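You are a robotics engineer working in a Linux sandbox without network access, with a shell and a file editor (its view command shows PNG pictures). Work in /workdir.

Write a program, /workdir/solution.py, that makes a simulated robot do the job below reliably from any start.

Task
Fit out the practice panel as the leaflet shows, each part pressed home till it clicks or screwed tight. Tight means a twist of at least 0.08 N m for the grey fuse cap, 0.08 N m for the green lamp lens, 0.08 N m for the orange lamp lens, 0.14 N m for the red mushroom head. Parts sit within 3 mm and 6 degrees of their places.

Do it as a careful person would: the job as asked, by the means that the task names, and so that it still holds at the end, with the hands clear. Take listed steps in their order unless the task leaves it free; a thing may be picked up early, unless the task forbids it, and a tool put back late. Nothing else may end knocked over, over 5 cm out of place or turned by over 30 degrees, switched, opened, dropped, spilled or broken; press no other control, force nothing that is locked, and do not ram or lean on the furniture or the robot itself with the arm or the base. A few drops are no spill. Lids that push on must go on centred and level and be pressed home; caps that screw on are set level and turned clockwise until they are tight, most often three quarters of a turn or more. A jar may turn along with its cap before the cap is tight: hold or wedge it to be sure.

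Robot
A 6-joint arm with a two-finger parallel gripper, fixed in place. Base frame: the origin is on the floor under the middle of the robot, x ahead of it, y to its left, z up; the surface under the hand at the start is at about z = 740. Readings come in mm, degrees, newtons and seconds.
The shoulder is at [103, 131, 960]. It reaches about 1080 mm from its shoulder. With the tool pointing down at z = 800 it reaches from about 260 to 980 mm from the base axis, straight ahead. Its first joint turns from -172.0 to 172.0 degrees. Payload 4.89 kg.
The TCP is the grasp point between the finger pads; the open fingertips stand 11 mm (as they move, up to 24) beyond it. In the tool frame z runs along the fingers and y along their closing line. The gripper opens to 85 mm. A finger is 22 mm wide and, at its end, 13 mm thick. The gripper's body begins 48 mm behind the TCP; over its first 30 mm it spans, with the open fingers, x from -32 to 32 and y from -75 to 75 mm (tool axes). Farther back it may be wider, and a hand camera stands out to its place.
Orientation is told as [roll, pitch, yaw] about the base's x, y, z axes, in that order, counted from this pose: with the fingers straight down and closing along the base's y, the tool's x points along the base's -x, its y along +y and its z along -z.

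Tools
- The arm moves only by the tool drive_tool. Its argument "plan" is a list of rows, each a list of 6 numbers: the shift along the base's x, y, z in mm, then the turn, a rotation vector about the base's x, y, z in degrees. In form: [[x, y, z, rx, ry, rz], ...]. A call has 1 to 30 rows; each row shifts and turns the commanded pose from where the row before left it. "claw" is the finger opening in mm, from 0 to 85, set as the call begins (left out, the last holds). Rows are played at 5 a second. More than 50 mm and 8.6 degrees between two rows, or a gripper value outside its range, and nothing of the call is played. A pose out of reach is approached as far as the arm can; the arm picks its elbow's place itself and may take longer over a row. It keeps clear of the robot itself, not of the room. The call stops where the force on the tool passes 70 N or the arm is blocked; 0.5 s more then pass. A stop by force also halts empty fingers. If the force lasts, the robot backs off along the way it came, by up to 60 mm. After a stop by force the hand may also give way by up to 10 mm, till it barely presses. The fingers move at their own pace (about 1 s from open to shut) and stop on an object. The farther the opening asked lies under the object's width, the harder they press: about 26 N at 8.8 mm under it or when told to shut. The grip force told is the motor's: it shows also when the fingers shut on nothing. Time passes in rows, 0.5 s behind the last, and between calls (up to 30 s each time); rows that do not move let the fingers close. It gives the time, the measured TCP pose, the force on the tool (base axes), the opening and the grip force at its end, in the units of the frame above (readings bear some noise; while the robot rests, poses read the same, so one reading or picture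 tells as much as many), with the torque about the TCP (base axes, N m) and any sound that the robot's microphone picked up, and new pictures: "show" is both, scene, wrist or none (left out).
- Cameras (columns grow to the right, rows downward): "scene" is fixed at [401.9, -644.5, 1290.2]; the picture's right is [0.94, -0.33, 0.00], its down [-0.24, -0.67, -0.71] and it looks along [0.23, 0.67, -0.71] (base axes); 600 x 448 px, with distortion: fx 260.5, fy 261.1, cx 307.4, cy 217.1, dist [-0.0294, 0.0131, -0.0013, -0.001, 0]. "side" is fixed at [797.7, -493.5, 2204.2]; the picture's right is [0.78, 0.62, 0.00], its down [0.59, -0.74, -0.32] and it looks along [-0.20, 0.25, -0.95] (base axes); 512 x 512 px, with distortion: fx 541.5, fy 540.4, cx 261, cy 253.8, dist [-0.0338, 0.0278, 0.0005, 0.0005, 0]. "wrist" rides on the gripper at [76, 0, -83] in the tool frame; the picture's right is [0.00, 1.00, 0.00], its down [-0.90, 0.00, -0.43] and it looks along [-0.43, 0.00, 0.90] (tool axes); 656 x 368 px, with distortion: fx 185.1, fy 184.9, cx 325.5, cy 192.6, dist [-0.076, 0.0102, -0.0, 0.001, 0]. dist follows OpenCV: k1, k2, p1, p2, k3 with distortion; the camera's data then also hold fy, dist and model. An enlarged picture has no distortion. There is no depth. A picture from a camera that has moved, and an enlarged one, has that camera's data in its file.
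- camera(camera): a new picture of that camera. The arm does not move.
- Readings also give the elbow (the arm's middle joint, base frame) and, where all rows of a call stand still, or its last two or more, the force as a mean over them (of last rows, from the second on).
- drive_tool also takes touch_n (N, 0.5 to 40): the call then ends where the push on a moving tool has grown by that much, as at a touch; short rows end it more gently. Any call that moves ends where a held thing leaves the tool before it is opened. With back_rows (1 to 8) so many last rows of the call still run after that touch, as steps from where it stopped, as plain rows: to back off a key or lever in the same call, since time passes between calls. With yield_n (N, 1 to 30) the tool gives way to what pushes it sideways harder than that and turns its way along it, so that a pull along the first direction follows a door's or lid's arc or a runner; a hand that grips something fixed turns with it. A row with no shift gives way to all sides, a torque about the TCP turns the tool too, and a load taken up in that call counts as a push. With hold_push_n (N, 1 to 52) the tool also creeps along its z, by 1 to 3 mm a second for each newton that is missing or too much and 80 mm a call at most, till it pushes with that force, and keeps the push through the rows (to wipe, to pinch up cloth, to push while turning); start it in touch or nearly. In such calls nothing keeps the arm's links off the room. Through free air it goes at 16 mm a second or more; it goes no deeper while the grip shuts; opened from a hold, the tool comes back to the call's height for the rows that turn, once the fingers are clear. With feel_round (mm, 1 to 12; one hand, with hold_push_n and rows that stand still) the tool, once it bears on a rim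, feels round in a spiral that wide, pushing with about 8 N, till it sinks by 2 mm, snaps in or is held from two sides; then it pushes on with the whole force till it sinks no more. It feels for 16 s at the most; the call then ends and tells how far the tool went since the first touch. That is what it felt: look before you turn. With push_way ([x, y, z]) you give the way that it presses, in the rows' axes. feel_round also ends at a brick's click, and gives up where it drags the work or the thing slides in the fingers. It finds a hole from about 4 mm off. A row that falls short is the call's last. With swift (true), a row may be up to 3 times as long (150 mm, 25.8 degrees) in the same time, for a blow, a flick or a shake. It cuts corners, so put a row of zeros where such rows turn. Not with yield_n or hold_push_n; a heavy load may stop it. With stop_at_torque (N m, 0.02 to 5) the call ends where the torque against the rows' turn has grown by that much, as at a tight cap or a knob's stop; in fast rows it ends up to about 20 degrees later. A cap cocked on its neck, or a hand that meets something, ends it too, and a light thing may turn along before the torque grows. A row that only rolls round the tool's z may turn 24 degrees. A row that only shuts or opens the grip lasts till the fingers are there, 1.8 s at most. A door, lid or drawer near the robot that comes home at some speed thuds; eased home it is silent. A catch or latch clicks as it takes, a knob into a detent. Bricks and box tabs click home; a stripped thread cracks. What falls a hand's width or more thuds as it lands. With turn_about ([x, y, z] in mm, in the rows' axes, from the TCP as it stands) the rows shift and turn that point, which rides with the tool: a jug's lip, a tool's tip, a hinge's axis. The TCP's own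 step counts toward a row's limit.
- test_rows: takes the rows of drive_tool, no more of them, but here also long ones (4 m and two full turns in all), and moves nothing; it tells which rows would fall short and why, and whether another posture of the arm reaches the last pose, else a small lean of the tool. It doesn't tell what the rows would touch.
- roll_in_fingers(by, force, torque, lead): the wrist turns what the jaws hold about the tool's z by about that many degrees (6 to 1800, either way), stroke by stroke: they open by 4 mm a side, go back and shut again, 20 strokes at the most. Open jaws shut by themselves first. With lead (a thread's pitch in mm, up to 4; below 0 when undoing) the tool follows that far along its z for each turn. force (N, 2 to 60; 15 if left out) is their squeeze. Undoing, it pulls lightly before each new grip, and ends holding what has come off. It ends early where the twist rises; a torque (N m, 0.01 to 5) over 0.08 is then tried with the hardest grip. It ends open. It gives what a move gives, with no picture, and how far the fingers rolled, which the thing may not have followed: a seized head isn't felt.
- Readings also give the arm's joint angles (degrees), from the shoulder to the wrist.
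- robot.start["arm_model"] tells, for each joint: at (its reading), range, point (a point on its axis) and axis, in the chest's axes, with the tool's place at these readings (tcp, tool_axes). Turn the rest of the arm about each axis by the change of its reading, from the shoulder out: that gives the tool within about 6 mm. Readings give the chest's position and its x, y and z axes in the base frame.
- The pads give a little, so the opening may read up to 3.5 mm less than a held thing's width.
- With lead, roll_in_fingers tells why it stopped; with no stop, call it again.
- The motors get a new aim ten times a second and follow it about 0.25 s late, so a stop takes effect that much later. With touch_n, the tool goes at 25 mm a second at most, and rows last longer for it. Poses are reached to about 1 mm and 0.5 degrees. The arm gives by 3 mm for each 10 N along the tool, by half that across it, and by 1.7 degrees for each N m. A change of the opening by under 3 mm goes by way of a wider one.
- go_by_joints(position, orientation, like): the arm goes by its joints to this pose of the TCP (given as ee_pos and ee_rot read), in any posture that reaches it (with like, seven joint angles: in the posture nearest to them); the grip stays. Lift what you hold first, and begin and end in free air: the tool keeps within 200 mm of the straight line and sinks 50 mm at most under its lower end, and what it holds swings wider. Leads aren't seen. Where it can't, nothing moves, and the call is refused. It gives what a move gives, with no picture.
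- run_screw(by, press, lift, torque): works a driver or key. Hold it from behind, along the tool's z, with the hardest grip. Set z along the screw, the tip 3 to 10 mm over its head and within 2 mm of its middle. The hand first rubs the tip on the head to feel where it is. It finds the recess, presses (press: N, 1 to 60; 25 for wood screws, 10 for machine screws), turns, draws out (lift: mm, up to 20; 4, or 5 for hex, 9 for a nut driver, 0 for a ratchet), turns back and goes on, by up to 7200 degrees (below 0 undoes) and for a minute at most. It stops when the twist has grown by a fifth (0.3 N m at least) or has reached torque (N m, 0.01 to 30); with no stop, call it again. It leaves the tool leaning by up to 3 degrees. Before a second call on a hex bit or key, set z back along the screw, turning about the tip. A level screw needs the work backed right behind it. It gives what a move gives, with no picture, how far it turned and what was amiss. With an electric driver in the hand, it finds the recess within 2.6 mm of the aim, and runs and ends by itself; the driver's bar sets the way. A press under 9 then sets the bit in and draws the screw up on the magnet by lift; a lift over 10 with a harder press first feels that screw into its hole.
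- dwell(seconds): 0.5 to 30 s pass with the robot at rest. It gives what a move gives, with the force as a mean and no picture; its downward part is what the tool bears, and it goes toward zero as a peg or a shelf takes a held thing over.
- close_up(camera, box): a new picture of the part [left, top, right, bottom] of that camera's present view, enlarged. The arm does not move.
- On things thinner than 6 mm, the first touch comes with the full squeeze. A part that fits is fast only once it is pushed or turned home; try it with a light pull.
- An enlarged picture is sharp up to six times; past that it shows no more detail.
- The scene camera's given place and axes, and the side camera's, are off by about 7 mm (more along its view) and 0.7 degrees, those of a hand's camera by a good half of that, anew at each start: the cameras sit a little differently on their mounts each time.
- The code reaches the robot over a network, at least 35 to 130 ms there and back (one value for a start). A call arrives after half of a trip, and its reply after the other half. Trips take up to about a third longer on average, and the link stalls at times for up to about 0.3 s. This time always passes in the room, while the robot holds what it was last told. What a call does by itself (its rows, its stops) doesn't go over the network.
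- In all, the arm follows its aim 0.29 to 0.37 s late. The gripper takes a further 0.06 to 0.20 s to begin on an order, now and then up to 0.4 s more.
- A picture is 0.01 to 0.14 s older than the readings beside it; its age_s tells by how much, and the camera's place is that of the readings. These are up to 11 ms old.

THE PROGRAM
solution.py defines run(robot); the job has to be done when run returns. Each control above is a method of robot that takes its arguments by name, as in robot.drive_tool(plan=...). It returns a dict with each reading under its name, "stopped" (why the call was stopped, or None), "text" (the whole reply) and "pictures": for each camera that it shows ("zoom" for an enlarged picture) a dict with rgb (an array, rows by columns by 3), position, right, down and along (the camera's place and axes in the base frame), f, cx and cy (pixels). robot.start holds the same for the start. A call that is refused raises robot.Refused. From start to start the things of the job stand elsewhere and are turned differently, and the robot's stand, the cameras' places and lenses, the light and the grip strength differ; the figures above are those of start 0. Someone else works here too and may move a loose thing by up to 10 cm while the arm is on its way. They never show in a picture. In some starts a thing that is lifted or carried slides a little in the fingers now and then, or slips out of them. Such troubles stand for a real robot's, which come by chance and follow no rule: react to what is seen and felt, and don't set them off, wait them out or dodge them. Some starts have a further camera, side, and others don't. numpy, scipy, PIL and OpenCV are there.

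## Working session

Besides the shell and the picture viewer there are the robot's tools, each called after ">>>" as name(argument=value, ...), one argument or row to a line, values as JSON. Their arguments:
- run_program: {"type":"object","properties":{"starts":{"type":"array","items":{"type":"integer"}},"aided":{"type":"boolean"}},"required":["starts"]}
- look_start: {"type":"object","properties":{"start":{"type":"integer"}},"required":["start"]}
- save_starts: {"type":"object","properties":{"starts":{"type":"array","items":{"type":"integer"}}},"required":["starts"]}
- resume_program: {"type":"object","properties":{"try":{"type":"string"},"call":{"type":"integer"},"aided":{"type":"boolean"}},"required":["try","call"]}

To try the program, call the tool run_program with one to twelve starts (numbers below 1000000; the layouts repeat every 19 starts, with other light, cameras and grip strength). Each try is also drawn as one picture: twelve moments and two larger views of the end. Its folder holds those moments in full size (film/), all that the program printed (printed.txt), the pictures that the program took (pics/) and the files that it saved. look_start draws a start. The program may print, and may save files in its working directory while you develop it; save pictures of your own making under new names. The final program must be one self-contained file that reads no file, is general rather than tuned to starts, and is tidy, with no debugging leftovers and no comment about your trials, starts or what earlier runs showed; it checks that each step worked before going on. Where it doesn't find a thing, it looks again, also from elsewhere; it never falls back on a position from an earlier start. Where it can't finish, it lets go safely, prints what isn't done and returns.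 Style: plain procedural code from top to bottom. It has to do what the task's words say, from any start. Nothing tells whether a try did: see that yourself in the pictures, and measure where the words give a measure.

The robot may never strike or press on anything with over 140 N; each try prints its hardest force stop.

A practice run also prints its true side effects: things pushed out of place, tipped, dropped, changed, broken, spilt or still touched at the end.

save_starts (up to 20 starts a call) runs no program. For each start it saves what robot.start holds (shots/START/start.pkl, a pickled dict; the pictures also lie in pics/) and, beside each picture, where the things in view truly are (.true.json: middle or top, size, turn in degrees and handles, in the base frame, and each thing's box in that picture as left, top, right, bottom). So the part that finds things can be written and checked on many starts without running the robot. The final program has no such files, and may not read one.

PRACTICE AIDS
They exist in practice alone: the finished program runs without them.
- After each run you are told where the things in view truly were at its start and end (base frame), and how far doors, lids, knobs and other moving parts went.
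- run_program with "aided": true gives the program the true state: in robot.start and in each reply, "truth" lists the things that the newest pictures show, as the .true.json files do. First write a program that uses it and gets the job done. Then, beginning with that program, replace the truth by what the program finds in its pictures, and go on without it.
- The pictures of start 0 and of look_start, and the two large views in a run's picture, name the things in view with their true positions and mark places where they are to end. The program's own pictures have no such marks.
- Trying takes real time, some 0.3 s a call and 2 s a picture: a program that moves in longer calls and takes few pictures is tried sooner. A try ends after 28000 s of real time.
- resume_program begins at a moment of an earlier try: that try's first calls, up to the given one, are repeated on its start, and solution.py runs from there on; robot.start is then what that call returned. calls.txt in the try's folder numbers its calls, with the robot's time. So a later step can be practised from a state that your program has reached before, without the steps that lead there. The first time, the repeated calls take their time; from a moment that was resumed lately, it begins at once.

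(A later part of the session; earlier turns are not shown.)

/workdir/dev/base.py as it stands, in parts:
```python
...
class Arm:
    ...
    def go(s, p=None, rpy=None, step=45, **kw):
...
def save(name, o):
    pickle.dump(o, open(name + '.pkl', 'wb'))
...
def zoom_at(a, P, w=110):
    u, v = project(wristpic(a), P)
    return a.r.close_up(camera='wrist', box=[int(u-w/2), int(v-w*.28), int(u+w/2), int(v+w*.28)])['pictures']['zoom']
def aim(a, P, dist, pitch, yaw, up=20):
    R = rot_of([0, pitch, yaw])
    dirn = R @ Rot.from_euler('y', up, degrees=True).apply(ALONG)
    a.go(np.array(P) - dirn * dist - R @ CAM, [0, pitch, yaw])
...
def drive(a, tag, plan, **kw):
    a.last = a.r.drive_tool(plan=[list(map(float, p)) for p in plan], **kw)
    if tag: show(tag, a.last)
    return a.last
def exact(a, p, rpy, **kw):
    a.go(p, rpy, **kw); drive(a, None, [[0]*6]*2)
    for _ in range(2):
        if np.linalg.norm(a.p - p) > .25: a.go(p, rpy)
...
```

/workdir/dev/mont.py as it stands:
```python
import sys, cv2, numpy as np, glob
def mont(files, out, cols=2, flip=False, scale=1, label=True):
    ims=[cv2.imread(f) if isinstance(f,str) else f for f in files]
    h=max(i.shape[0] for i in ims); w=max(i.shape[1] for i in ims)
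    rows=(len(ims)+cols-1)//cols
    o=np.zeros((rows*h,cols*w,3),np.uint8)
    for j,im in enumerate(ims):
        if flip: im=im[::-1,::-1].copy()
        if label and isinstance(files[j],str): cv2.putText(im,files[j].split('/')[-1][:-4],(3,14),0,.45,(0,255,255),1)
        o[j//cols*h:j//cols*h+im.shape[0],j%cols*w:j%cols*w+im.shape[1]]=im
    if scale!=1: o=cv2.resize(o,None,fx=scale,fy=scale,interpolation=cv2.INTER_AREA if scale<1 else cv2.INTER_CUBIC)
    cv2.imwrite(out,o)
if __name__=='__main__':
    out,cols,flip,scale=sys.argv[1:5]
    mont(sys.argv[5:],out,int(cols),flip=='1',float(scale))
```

View /workdir/pics/a.png

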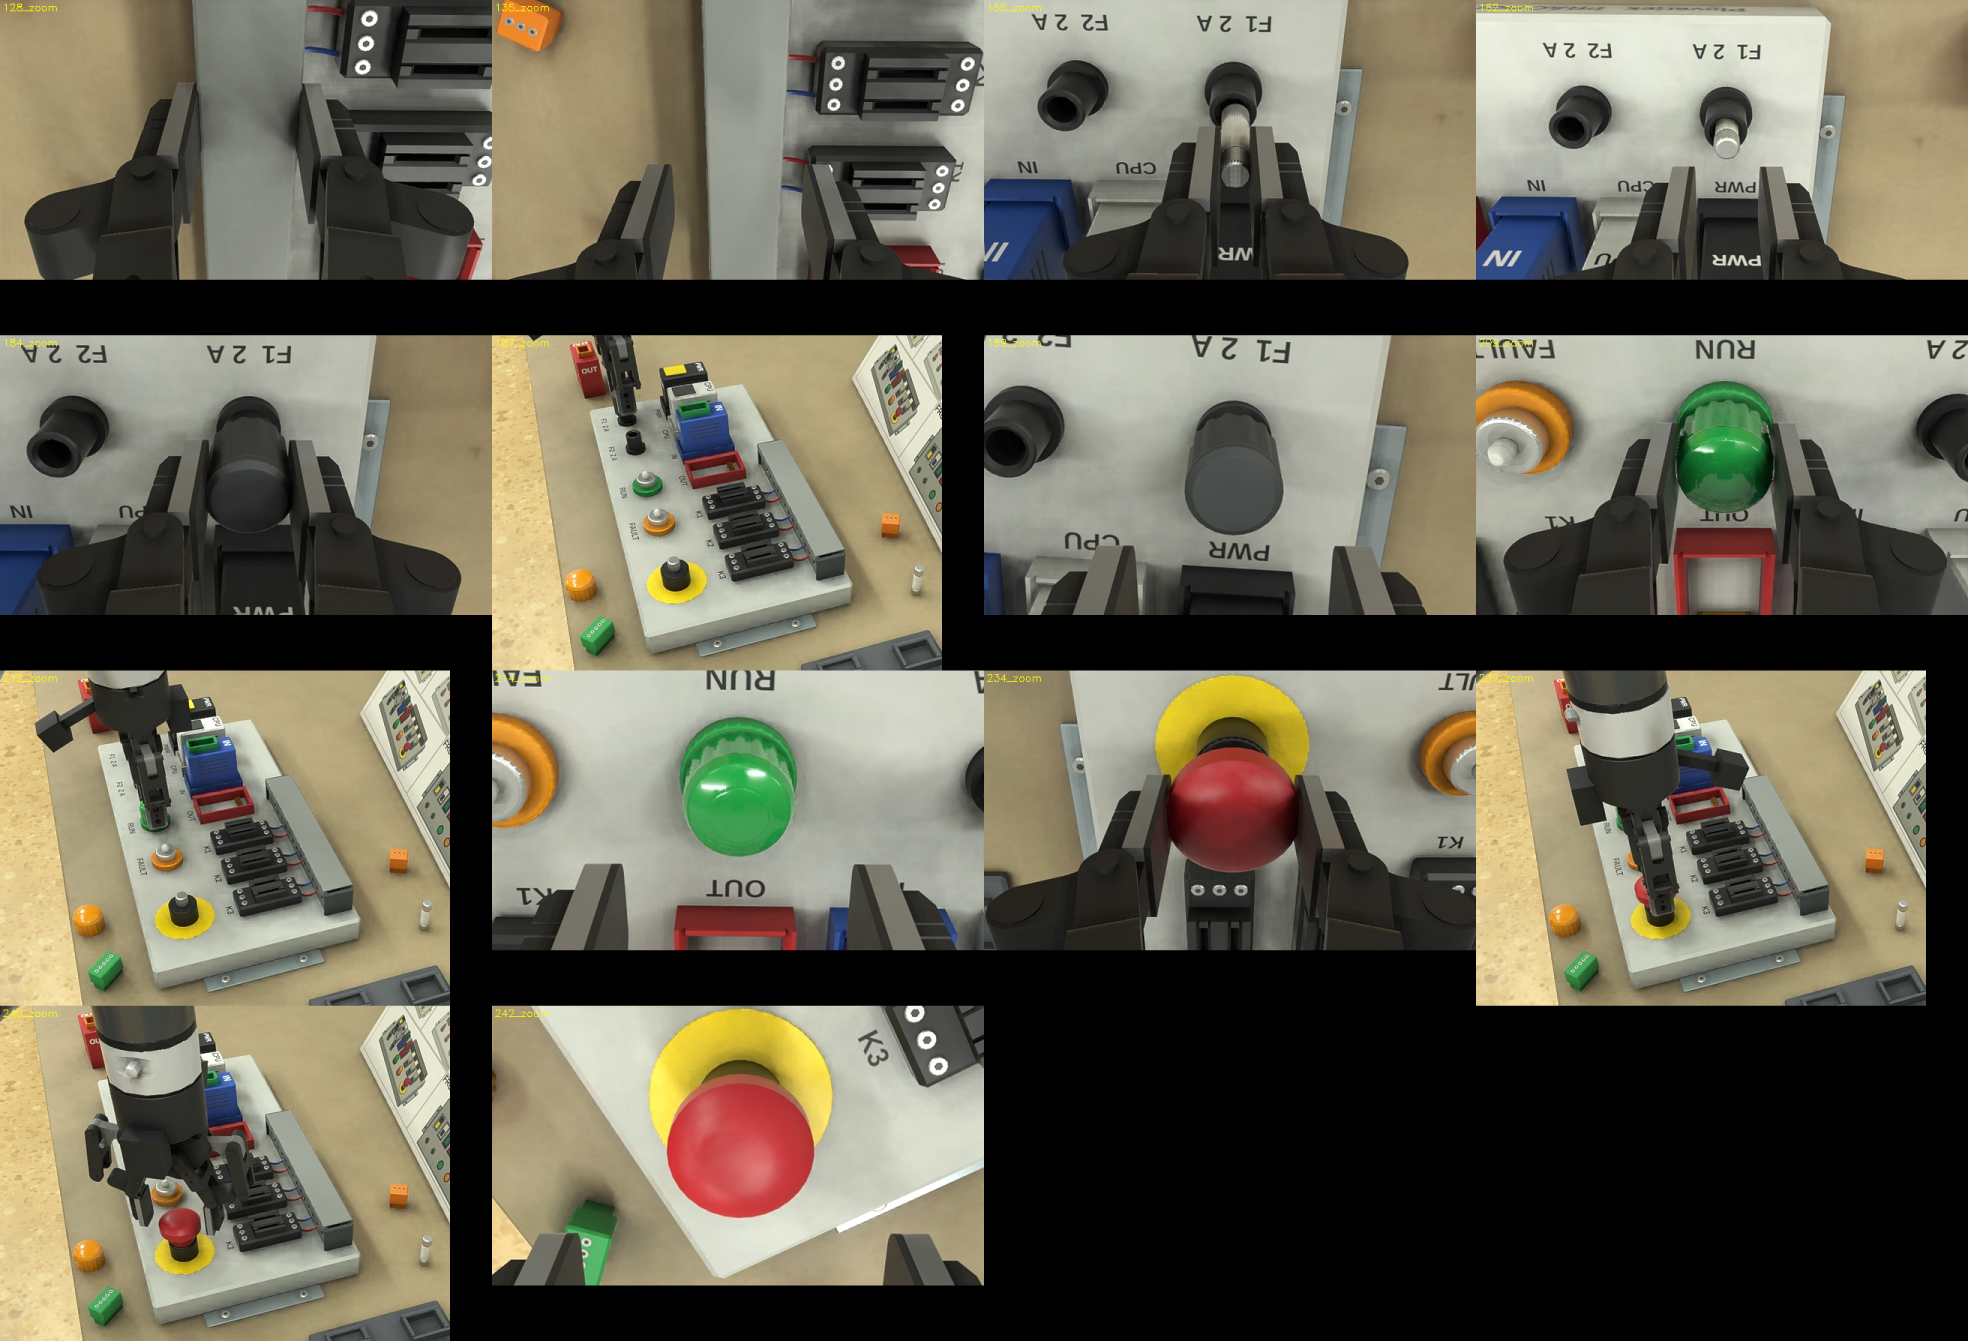

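```bash
cd /workdir; sed -n 108,120p runs/007_start0/calls.txt; cat dev/base.py > solution.py; cat >> solution.py <<'EOF'
PX, PY = 513.1, 30.25
Z = [[0]*6]
def run(robot):
    a = Arm(robot)
    log = []
    a.go(a.p+[0,0,100]); a.go(None,[0,0,0])
    def looks():
        aim(a, [598,-55,795], 200, -35, 0, 0); drive(a,None,Z*2)
        for y in (45, -155): log.append((zoom_at(a, [598,y,795], 110), dict(a.last)))
    looks()
    for y in (-55, 25, -135):
        a.go([598,y,880],[0,0,0],claw=0); exact(a,[598,y,832],[0,0,0])
        for f in (5,15,25,35,45):
            drive(a,'press %d'%f,Z*6,hold_push_n=f)
        a.go([598,y,880])
    a.go(None,claw=85); looks()
    save('log',log)
EOF
```

```text
108 161.6 s drive_tool
109 162.9 s drive_tool
110 165.2 s drive_tool
111 166.3 s drive_tool
112 166.3 s close_up
113 167.4 s drive_tool
114 169.5 s drive_tool
115 171.6 s drive_tool
116 172.6 s drive_tool
117 173.5 s drive_tool
118 174.3 s drive_tool
119 175.2 s drive_tool
120 176.3 s drive_tool
```

>>> resume_program(
  try="007_start0",
  call=112,
)

```text
start 0: the program crashed; ended at 173 s after 4 calls; force stops 0; side effects: none; picture: runs/008_start0/film.png
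truly, at the start (base frame, mm): white fuse middle [669.0, 47.0, 759.0], turned 164.0 degrees; white fuse middle [683.0, -182.0, 759.0], turned 109.0 degrees; black power module middle [581.0, 355.0, 769.0], turned 150.0 degrees; white processor module middle [675.0, 184.0, 769.0], turned -73.0 degrees; blue input module middle [506.0, 310.0, 772.0], turned -128.0 degrees; red output module middle [417.0, 342.0, 772.0], turned 3.0 degrees; green terminal block middle [363.0, -145.0, 752.0], turned -46.0 degrees; orange terminal block middle [695.0, -88.0, 752.0], turned -116.0 degrees; clear relay middle [834.0, -314.0, 760.0], turned 1.0 degrees; clear relay middle [665.0, -446.0, 760.0], turned 77.0 degrees; clear relay middle [420.0, -388.0, 760.0], turned 81.0 degrees; grey fuse cap middle [394.0, -237.0, 754.0], turned -31.0 degrees; grey fuse cap middle [461.0, -515.0, 754.0], turned -72.0 degrees; green lamp lens middle [500.0, -383.0, 751.0], turned -98.0 degrees; orange lamp lens middle [355.0, -67.0, 751.0], turned -99.0 degrees; red mushroom head middle [399.0, -327.0, 754.0], turned -75.0 degrees
truly, at the end (base frame, mm): white fuse middle [669.0, 47.0, 759.0], turned 164.0 degrees; white fuse middle [683.0, -182.0, 759.0], turned 109.0 degrees; black power module middle [528.0, 195.0, 799.0], turned -90.0 degrees; white processor module middle [528.0, 145.0, 799.0], turned -90.0 degrees; blue input module middle [528.0, 95.0, 802.0], turned -90.0 degrees; red output module middle [417.0, 342.0, 772.0], turned 3.0 degrees; green terminal block middle [363.0, -145.0, 752.0], turned -46.0 degrees; orange terminal block middle [695.0, -88.0, 752.0], turned -116.0 degrees; clear relay middle [834.0, -314.0, 760.0], turned 1.0 degrees; clear relay middle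 [665.0, -446.0, 760.0], turned 77.0 degrees; clear relay middle [420.0, -388.0, 760.0], turned 81.0 degrees; grey fuse cap middle [394.0, -237.0, 754.0], turned -31.0 degrees; grey fuse cap middle [461.0, -515.0, 754.0], turned -72.0 degrees; green lamp lens middle [500.0, -383.0, 751.0], turned -98.0 degrees; orange lamp lens middle [355.0, -67.0, 751.0], turned -99.0 degrees; red mushroom head middle [399.0, -327.0, 754.0], turned -75.0 degrees
Traceback (most recent call last):
  File "solution.py", line 68, in run
    looks()
    ~~~~~^^
  File "solution.py", line 67, in looks
    for y in (45, -155): log.append((zoom_at(a, [598,y,795], 110), dict(a.last)))
                                     ~~~~~~~^^^^^^^^^^^^^^^^^^^^^
  File "solution.py", line 39, in zoom_at
    u, v = project(wristpic(a), P)
                   ~~~~~~~~^^^
  File "solution.py", line 35, in wristpic
    p = dict(a.r.start['pictures']['wrist']); R = a.R
             ~~~~~~~~~~~~~~~~~~~~~^^^^^^^^^
KeyError: 'wrist'
```

```bash
cd /workdir; R=$(ls -d runs/* | tail -1); cut -c1-200 $R/printed.txt; python3 dev/mont.py pics/a.png 2 1 1 $(ls $R/pics/*zoom.png | tail -4)
```

```text
Traceback (most recent call last):
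  File "solution.py", line 68, in run
    looks()
    ~~~~~^^
  File "solution.py", line 67, in looks
    for y in (45, -155): log.append((zoom_at(a, [598,y,795], 110), dict(a.last)))
                                     ~~~~~~~^^^^^^^^^^^^^^^^^^^^^
  File "solution.py", line 39, in zoom_at
    u, v = project(wristpic(a), P)
                   ~~~~~~~~^^^
  File "solution.py", line 35, in wristpic
    p = dict(a.r.start['pictures']['wrist']); R = a.R
             ~~~~~~~~~~~~~~~~~~~~~^^^^^^^^^
KeyError: 'wrist'
```

View /workdir/pics/a.png

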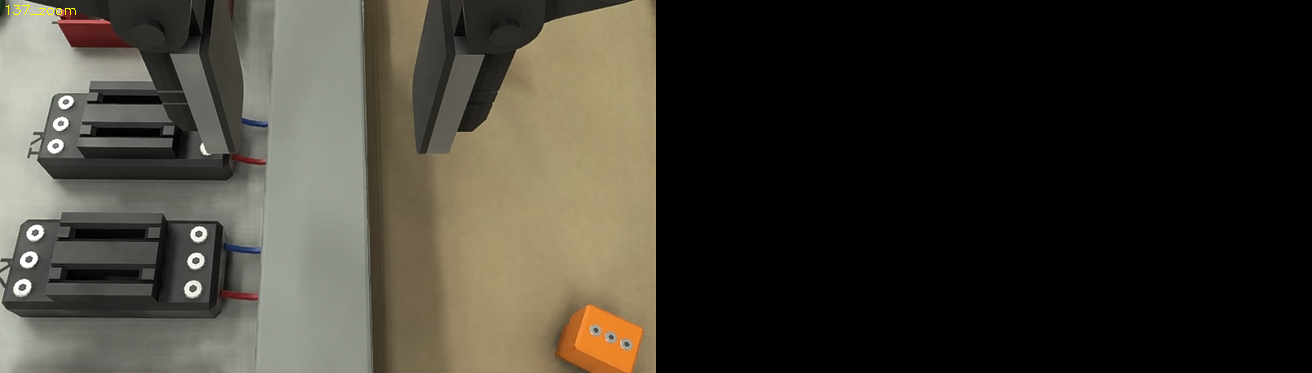

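```bash
cd /workdir; sed -i "s/p = dict(a.r.start\['pictures'\]\['wrist'\]); R = a.R/p = dict(f=185.1, cx=325.5, cy=192.6, dist=[-.076,.0102,0,.001]); R = a.R/" dev/base.py solution.py
```

```text
(no output)
```

>>> resume_program(
  try="007_start0",
  call=112,
)

```text
start 0: the program ran to its end; ended at 224 s after 43 calls; force stops 0; side effects: none; picture: runs/009_start0/film.png
truly, at the start (base frame, mm): white fuse middle [669.0, 47.0, 759.0], turned 164.0 degrees; white fuse middle [683.0, -182.0, 759.0], turned 109.0 degrees; black power module middle [581.0, 355.0, 769.0], turned 150.0 degrees; white processor module middle [675.0, 184.0, 769.0], turned -73.0 degrees; blue input module middle [506.0, 310.0, 772.0], turned -128.0 degrees; red output module middle [417.0, 342.0, 772.0], turned 3.0 degrees; green terminal block middle [363.0, -145.0, 752.0], turned -46.0 degrees; orange terminal block middle [695.0, -88.0, 752.0], turned -116.0 degrees; clear relay middle [834.0, -314.0, 760.0], turned 1.0 degrees; clear relay middle [665.0, -446.0, 760.0], turned 77.0 degrees; clear relay middle [420.0, -388.0, 760.0], turned 81.0 degrees; grey fuse cap middle [394.0, -237.0, 754.0], turned -31.0 degrees; grey fuse cap middle [461.0, -515.0, 754.0], turned -72.0 degrees; green lamp lens middle [500.0, -383.0, 751.0], turned -98.0 degrees; orange lamp lens middle [355.0, -67.0, 751.0], turned -99.0 degrees; red mushroom head middle [399.0, -327.0, 754.0], turned -75.0 degrees
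truly, at the end (base frame, mm): white fuse middle [669.0, 47.0, 759.0], turned 164.0 degrees; white fuse middle [683.0, -182.0, 759.0], turned 109.0 degrees; black power module middle [528.0, 195.0, 799.0], turned -90.0 degrees; white processor module middle [528.0, 145.0, 799.0], turned -90.0 degrees; blue input module middle [528.0, 95.0, 802.0], turned -90.0 degrees; red output module middle [417.0, 342.0, 772.0], turned 3.0 degrees; green terminal block middle [363.0, -145.0, 752.0], turned -46.0 degrees; orange terminal block middle [695.0, -88.0, 752.0], turned -116.0 degrees; clear relay middle [834.0, -314.0, 760.0], turned 1.0 degrees; clear relay middle [665.0, -446.0, 760.0], turned 77.0 degrees; clear relay middle [420.0, -388.0, 760.0], turned 81.0 degrees; grey fuse cap middle [394.0, -237.0, 754.0], turned -31.0 degrees; grey fuse cap middle [461.0, -515.0, 754.0], turned -72.0 degrees; green lamp lens middle [500.0, -383.0, 751.0], turned -98.0 degrees; orange lamp lens middle [355.0, -67.0, 751.0], turned -99.0 degrees; red mushroom head middle [399.0, -327.0, 754.0], turned -75.0 degrees
press 5 179.6 [598.5, -54.9, 825.0] [0.0, -0.1, 0.0] F [-0.2, 0.1, 2.5] T [-0.02, 0.02, 0.0] w 0.1 16.1  
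press 15 181.4 [598.6, -55.0, 824.7] [0.0, -0.2, 0.0] F [-3.4, 1.0, 13.8] T [0.05, 0.11, -0.03] w 0.1 16.6  
press 25 183.2 [597.9, -55.0, 823.5] [0.0, -0.2, 0.0] F [-6.0, 2.3, 22.9] T [0.08, 0.15, -0.01] w 0.1 15.4  {'heard': 'snap'}
press 35 185.1 [597.9, -55.0, 823.4] [0.0, -0.2, 0.0] F [-8.2, 3.0, 33.4] T [0.06, 0.25, -0.03] w 0.1 15.6  
press 45 186.9 [597.9, -55.0, 823.3] [0.0, -0.2, 0.0] F [-10.6, 3.6, 43.4] T [0.1, 0.35, -0.01] w 0.1 15.9  
press 5 194.7 [597.8, 24.4, 823.6] [0.0, 0.0, 0.0] F [-0.4, 0.1, 2.3] T [0.02, 0.06, 0.0] w 0.1 16.3  
press 15 196.6 [597.9, 24.4, 823.4] [0.0, 0.0, 0.0] F [-3.6, 0.7, 13.7] T [0.04, 0.09, -0.02] w 0.1 16.3  
press 25 198.4 [598.0, 24.4, 823.2] [0.0, -0.1, 0.0] F [-6.2, 1.2, 23.7] T [0.03, 0.18, -0.02] w 0.1 16.2  
press 35 200.3 [598.0, 24.4, 823.1] [-0.1, -0.1, 0.0] F [-8.6, 2.0, 33.4] T [0.03, 0.25, -0.05] w 0.1 16.2  
press 45 202.1 [598.1, 24.5, 822.9] [-0.1, -0.1, 0.0] F [-10.8, 2.3, 43.8] T [0.06, 0.34, -0.06] w 0.1 15.7  
press 5 210.3 [598.6, -134.8, 823.8] [0.0, 0.0, 0.0] F [-0.1, 0.1, 1.3] T [-0.02, -0.02, -0.01] w 0.1 16.3  
press 15 212.1 [598.7, -134.9, 823.6] [0.0, 0.0, 0.0] F [-2.9, 1.8, 13.5] T [0.04, 0.09, 0.04] w 0.1 16.1  
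press 25 214.0 [598.7, -134.8, 823.4] [-0.1, -0.1, 0.1] F [-5.4, 3.0, 24.1] T [0.08, 0.16, -0.02] w 0.1 15.7  
press 35 215.8 [598.7, -134.8, 823.3] [-0.1, -0.1, 0.1] F [-7.3, 3.9, 33.2] T [0.15, 0.2, -0.01] w 0.1 16.4  
press 45 217.7 [598.8, -135.0, 823.1] [-0.2, -0.2, 0.1] F [-9.3, 5.1, 43.4] T [0.12, 0.26, 0.0] w 0.1 16.5
```

```bash
cd /workdir; R=$(ls -d runs/* | tail -1); python3 dev/mont.py pics/a.png 2 1 1 $(ls $R/pics/*zoom.png | tail -4)
```

```text
(no output)
```

View /workdir/pics/a.png

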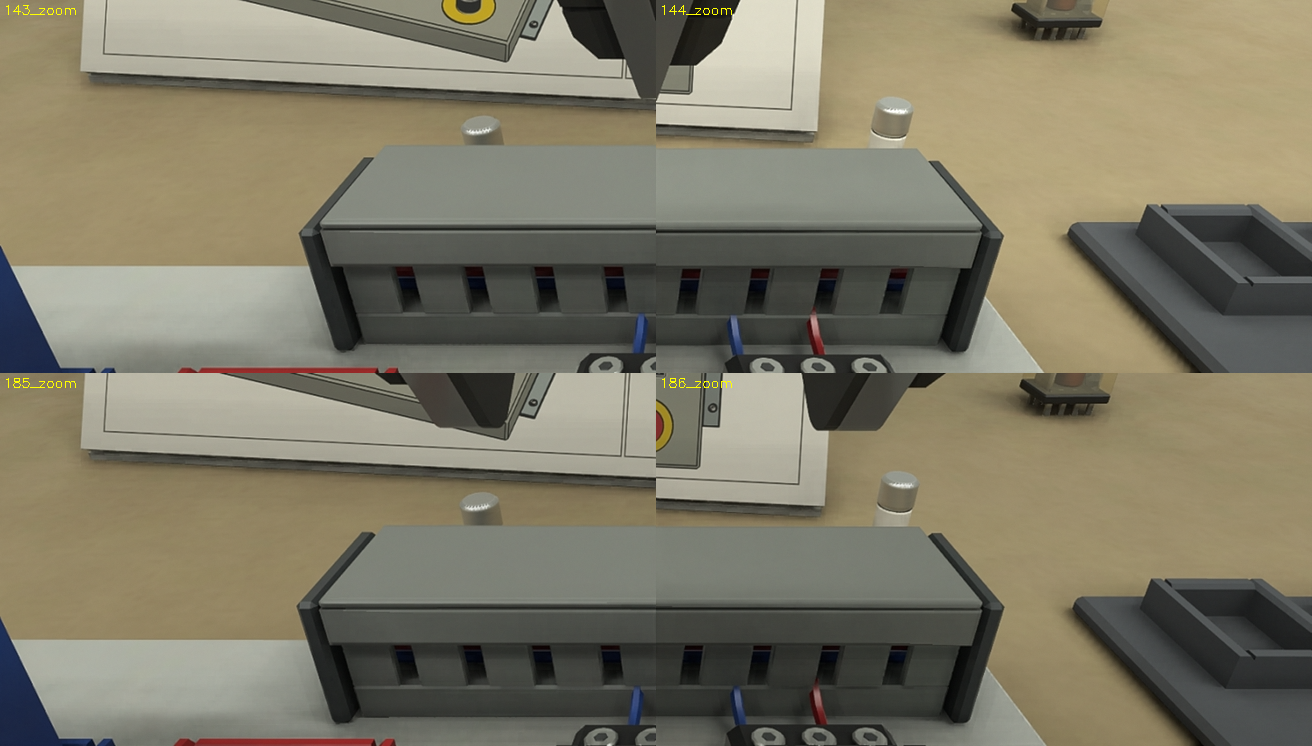

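```bash
cd /workdir; ls; ls dev runs shots pics | head -150; cat dev/base.py
```

```text
dev
pics
runs
shots
solution.py
start0
dev:
ba0.py
base.py
dimfit.py
f1.py
f2.py
f3.py
f4.py
f5.py
f6.py
f7.py
fix0.pkl
fix1.pkl
mont.py
ortho0.py
truths.py
util.py
vis.py

pics:
a.png
b.png
c.png
leaf.png
leaf0.png
m_scene_0.png
m_scene_18.png
m_scene_9.png
m_side_0.png
m_side_18.png
m_side_9.png
m_wrist_0.png
m_wrist_18.png
m_wrist_9.png

runs:
002_start0
003_start0
004_start0
005_start0
006_start0
007_start0
008_start0
009_start0

shots:
0
1
10
11
12
13
14
15
16
17
18
2
3
4
5
6
7
8
9
import numpy as np, cv2, pickle
from scipy.spatial.transform import Rotation as Rot
R0 = np.diag([-1.0, 1.0, -1.0])
def rot_of(rpy):
    return Rot.from_euler('xyz', rpy, degrees=True).as_matrix() @ R0
class Arm:
    def __init__(s, robot):
        s.r = robot; s.last = robot.start
    @property
    def p(s): return np.array(s.last['ee_pos'], float)
    @property
    def R(s): return rot_of(s.last['ee_rot'])
    def go(s, p=None, rpy=None, step=45, **kw):
        p = s.p if p is None else np.array(p, float)
        R = s.R if rpy is None else rot_of(rpy)
        d = p - s.p; rv = Rot.from_matrix(R @ s.R.T).as_rotvec(degrees=True)
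        n = int(max(1, np.ceil(np.linalg.norm(d) / step), np.ceil(np.linalg.norm(rv) / 8)))
        row = list(map(float, np.r_[d, rv] / n))
        while n > 0:
            k = min(n, 30); n -= k
            s.last = s.r.drive_tool(plan=[row] * k, **kw)
            if s.last['stopped']: print('STOP', s.last['stopped']); break
        return s.last
def save(name, o):
    pickle.dump(o, open(name + '.pkl', 'wb'))
CAM = np.array([76.0, 0, -83]); ALONG = np.array([-0.4306, 0, 0.9025])
def project(pic, P):
    d = np.array(P, float) - pic['position']
    x = d @ pic['right'] / (d @ pic['along']); y = d @ pic['down'] / (d @ pic['along'])
    if 'dist' in pic:
        k = pic['dist']; r2 = x*x + y*y; s = 1 + k[0]*r2 + k[1]*r2*r2
        x, y = x*s + 2*k[2]*x*y + k[3]*(r2+2*x*x), y*s + k[2]*(r2+2*y*y) + 2*k[3]*x*y
    return np.stack([pic['cx'] + pic['f'] * x, pic['cy'] + pic.get('fy', pic['f']) * y], -1)
def wristpic(a):
    p = dict(f=185.1, cx=325.5, cy=192.6, dist=[-.076,.0102,0,.001]); R = a.R
    p['position'] = a.p + R @ CAM; p['right'] = R[:,1]; p['along'] = R @ ALONG; p['down'] = np.cross(p['along'], p['right'])
    return p
def zoom_at(a, P, w=110):
    u, v = project(wristpic(a), P)
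    return a.r.close_up(camera='wrist', box=[int(u-w/2), int(v-w*.28), int(u+w/2), int(v+w*.28)])['pictures']['zoom']
def aim(a, P, dist, pitch, yaw, up=20):
    R = rot_of([0, pitch, yaw])
    dirn = R @ Rot.from_euler('y', up, degrees=True).apply(ALONG)
    a.go(np.array(P) - dirn * dist - R @ CAM, [0, pitch, yaw])
def show(tag, r):
    extra = {k: v for k, v in r.items() if k not in ('text','pictures','truth','t','ee_pos','ee_rot','force','ft_torque','gripper_width','finger_force','joint angles','elbow','chest position','chest axes','joints allow a turn about the tool\'s z of') and v is not None}
    F = extra.pop('mean force', r['force']); st = extra.pop('stopped', None)
    extra = {k: v for k, v in extra.items() if v != (st or '').split(': ', 1)[-1]}
    print(tag, r['t'], r['ee_pos'], r['ee_rot'], 'F', [round(f, 1) for f in F], 'T', r['ft_torque'], 'w', r['gripper_width'], r['finger_force'], (st or '')[:70], extra or '')
def drive(a, tag, plan, **kw):
    a.last = a.r.drive_tool(plan=[list(map(float, p)) for p in plan], **kw)
    if tag: show(tag, a.last)
    return a.last
def exact(a, p, rpy, **kw):
    a.go(p, rpy, **kw); drive(a, None, [[0]*6]*2)
    for _ in range(2):
        if np.linalg.norm(a.p - p) > .25: a.go(p, rpy)
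def tip(w): return 11 + (np.sqrt(57.15**2 - (w/2-5)**2) - 43.1) * 13/14
```

```bash
cd /workdir; cat dev/vis.py; cat dev/util.py dev/truths.py dev/mont.py
```

```text
import numpy as np, cv2
from scipy.spatial import ConvexHull
from scipy.spatial.transform import Rotation as Rot

def pose(position=(0, 0, 0), rotation=None):
    T = np.eye(4); T[:3, 3] = position
    if rotation is not None: T[:3, :3] = rotation
    return T
def turn(axis, degrees): return Rot.from_euler(axis, degrees, degrees=True).as_matrix()
def apply(T, points): return np.asarray(points, float) @ T[:3, :3].T + T[:3, 3]
def block(colour, x, y, sx, sy, z0, z1, bevel=0.0):
    insets = [(0, 0, 0)] if not bevel else [(0, bevel, bevel), (bevel, 0, bevel), (bevel, bevel, 0)]
    return colour, np.array([(x + i*(sx/2 - a), y + j*(sy/2 - b), (z0+z1)/2 + k*((z1-z0)/2 - c))
                             for a, b, c in insets for i in (-1, 1) for j in (-1, 1) for k in (-1, 1)])
def lathe(colour, x, y, *profile):
    n = 32 if profile[0][0] > 4.5 else 20
    a = np.arange(n) * 2*np.pi/n; s = 2/(1+np.cos(np.pi/n))
    return colour, np.vstack([np.c_[x + s*r*np.cos(a), y + s*r*np.sin(a), np.full(n, z)] for r, z in profile])
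def model(bodies, step):
    m = dict(bodies=bodies, planes=[]); rows = []; off = 0
    for b, (colour, points) in enumerate(bodies):
        hull = ConvexHull(points); normal = hull.equations[:, :3]
        m['planes'].append(np.unique(hull.equations.round(5), axis=0))
        for s, neighbours in enumerate(hull.neighbors):
            for k, t in enumerate(neighbours):
                if t > s and normal[s] @ normal[t] < 0.9999:
                    i, j = np.delete(hull.simplices[s], k)
                    length = np.linalg.norm(points[j]-points[i]); n = max(1, round(length/step))
                    for f in (np.arange(n)+.5)/n:
                        rows.append(np.r_[points[i]+f*(points[j]-points[i]), (points[j]-points[i])/length, normal[s], normal[t], length/n/step, off+i, off+j, f, b])
        off += len(points)
    rows = np.array(rows)
    m.update(point=rows[:, :3], tangent=rows[:, 3:6], n1=rows[:, 6:9], n2=rows[:, 9:12], weight=rows[:, 12], idx=rows[:, 13:])
    return m
def hidden(planes_list, points, eye):
    out = np.zeros(len(points), bool); ray = eye - points; ray /= np.linalg.norm(ray, axis=1)[:, None]
    for planes in planes_list:
        depth = points @ planes[:, :3].T + planes[:, 3] + 0.03; rate = ray @ planes[:, :3].T
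        t = -depth/np.where(abs(rate) < 1e-9, 1e-9, rate)
        out |= np.where(rate < -1e-9, t, 0).max(1).clip(0) < np.where(rate >= -1e-9, t, 1e9).min(1)
    return out
def visible(m, T, view):
    eye = apply(np.linalg.inv(T), view['T'][:3, 3]); ray = eye - m['point']; ray /= np.linalg.norm(ray, axis=1)[:, None]
    f1 = (ray*m['n1']).sum(1) > 0; f2 = (ray*m['n2']).sum(1) > 0
    sharp = (m['n1']*m['n2']).sum(1) < 0.8
    k = np.flatnonzero((f1 != f2) | (f1 & f2 & sharp))
    uv = pixel(view, apply(T, m['point'][k])); h, w = view['rgb'].shape[:2]
    k = k[(uv > 4).all(1) & (uv < (w-5, h-5)).all(1)]
    k = k[~hidden(m['planes'], m['point'][k], eye)]
    return k, (f1 != f2)[k]
def pixel(view, points):
    d = (points - view['T'][:3, 3]) @ view['T'][:3, :3]
    return view['f']*d[..., :2]/d[..., 2:] + view['c']
def nudge(v): return pose(v[:3], Rot.from_rotvec(v[3:6], degrees=True).as_matrix())
def mkview(p, fix=np.zeros(6)):
    R = Rot.from_matrix(np.c_[p['right'], p['down'], p['along']]).as_matrix()
    told = pose(p['position'], R)
    return dict(rgb=p['rgb'], told=told, T=told @ nudge(fix), f=p['f'], c=np.array([p['cx'], p['cy']]), img=cv2.GaussianBlur(np.sqrt(p['rgb'].astype(np.float32)+4)*16, (0, 0), 0.8))
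def profiles(view, uv, normal, reach):
    s = np.arange(-reach-.5, reach+.75, .5)
    xy = (uv[:, None] + s[:, None]*normal[:, None]).astype(np.float32); tan = (normal[:, ::-1]*(1, -1)).astype(np.float32)[:, None]
    c = sum(cv2.remap(view['img'], xy + k*tan, None, cv2.INTER_LINEAR, borderMode=cv2.BORDER_REPLICATE) for k in (-1.5, 0, 1.5))/3
    return s[1:-1], np.linalg.norm(c[:, 2:] - c[:, :-2], axis=2)
def measure(m, T, view, reach):
    k, sil = visible(m, T, view)
    if len(k) == 0: return k, np.zeros((0,2)), np.zeros((0,2)), np.zeros(0), np.zeros(0)
    P = apply(T, m['point'][k]); uv = pixel(view, P)
    t = pixel(view, P + m['tangent'][k] @ T[:3, :3].T) - uv; fore = np.linalg.norm(t, axis=1)
    n = t[:, ::-1]*(1, -1)/fore[:, None]
    s, g = profiles(view, uv, n, reach)
    peak = (g[:, 1:-1] >= g[:, :-2]) & (g[:, 1:-1] > g[:, 2:])
    sc = peak*g[:, 1:-1]/(g[:, 1:-1]+8)*np.exp(-.5*(s[1:-1]/(.6*reach))**2)
    j = sc.argmax(1)+1; r = np.arange(len(k)); a, b, c = g[r, j-1], g[r, j], g[r, j+1]
    d = s[j] + .5*.5*(a-c)/np.minimum(a-2*b+c, -1e-6)
    w = (sc.max(1) > 0)*(b > 2.5)*b/(b+10)*m['weight'][k].clip(0, 1)
    return k, uv, n, np.where(w>0,d,0), w
def draw(m, T, view, scale=2, img=None):
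    o = cv2.resize(view['rgb'][..., ::-1], None, fx=scale, fy=scale, interpolation=cv2.INTER_CUBIC) if img is None else img
    k, sil = visible(m, T, view)
    for (u, v), s in zip(pixel(view, apply(T, m['point'][k])), sil):
        cv2.circle(o, (int((u*scale+(scale-1)/2)*16), int((v*scale+(scale-1)/2)*16)), 14, (255, 0, 255) if s else (255, 255, 0), -1, cv2.LINE_AA, 4)
    return o
import json, glob, cv2, numpy as np
def loadpic(f):
    p=json.load(open(f[:-4]+'.json'))
    for k in ('position','right','down','along','dist'):
        if k in p: p[k]=np.array(p[k],float)
    p['rgb']=cv2.imread(f)[...,::-1].copy(); p['file']=f
    return p
import json,glob,math
def truth(i):
    seen={}
    for f in glob.glob(f'/workdir/shots/{i%19}/pics/*.true.json'):
        for t in json.load(open(f))['things']: seen[(t['name'],tuple(t['centre']))]=t
    return list(seen.values())
if __name__=='__main__':
  for i in range(19):
    T=truth(i); o=[]
    for t in T:
        x,y,z=t['centre']; r=math.hypot(x-60,y)
        if r>890 or r<330: o.append((t['name'],int(r),int(math.degrees(math.atan2(y,x-60))),t['yaw'],t['tilt']))
    d=min((math.dist(a['centre'][:2],b['centre'][:2]),a['name'],b['name']) for a in T for b in T if a is not b)
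    print(i,o,'| closest',round(d[0]),d[1:])
import sys, cv2, numpy as np, glob
def mont(files, out, cols=2, flip=False, scale=1, label=True):
    ims=[cv2.imread(f) if isinstance(f,str) else f for f in files]
    h=max(i.shape[0] for i in ims); w=max(i.shape[1] for i in ims)
    rows=(len(ims)+cols-1)//cols
    o=np.zeros((rows*h,cols*w,3),np.uint8)
    for j,im in enumerate(ims):
        if flip: im=im[::-1,::-1].copy()
        if label and isinstance(files[j],str): cv2.putText(im,files[j].split('/')[-1][:-4],(3,14),0,.45,(0,255,255),1)
        o[j//cols*h:j//cols*h+im.shape[0],j%cols*w:j%cols*w+im.shape[1]]=im
    if scale!=1: o=cv2.resize(o,None,fx=scale,fy=scale,interpolation=cv2.INTER_AREA if scale<1 else cv2.INTER_CUBIC)
    cv2.imwrite(out,o)
if __name__=='__main__':
    out,cols,flip,scale=sys.argv[1:5]
    mont(sys.argv[5:],out,int(cols),flip=='1',float(scale))
```

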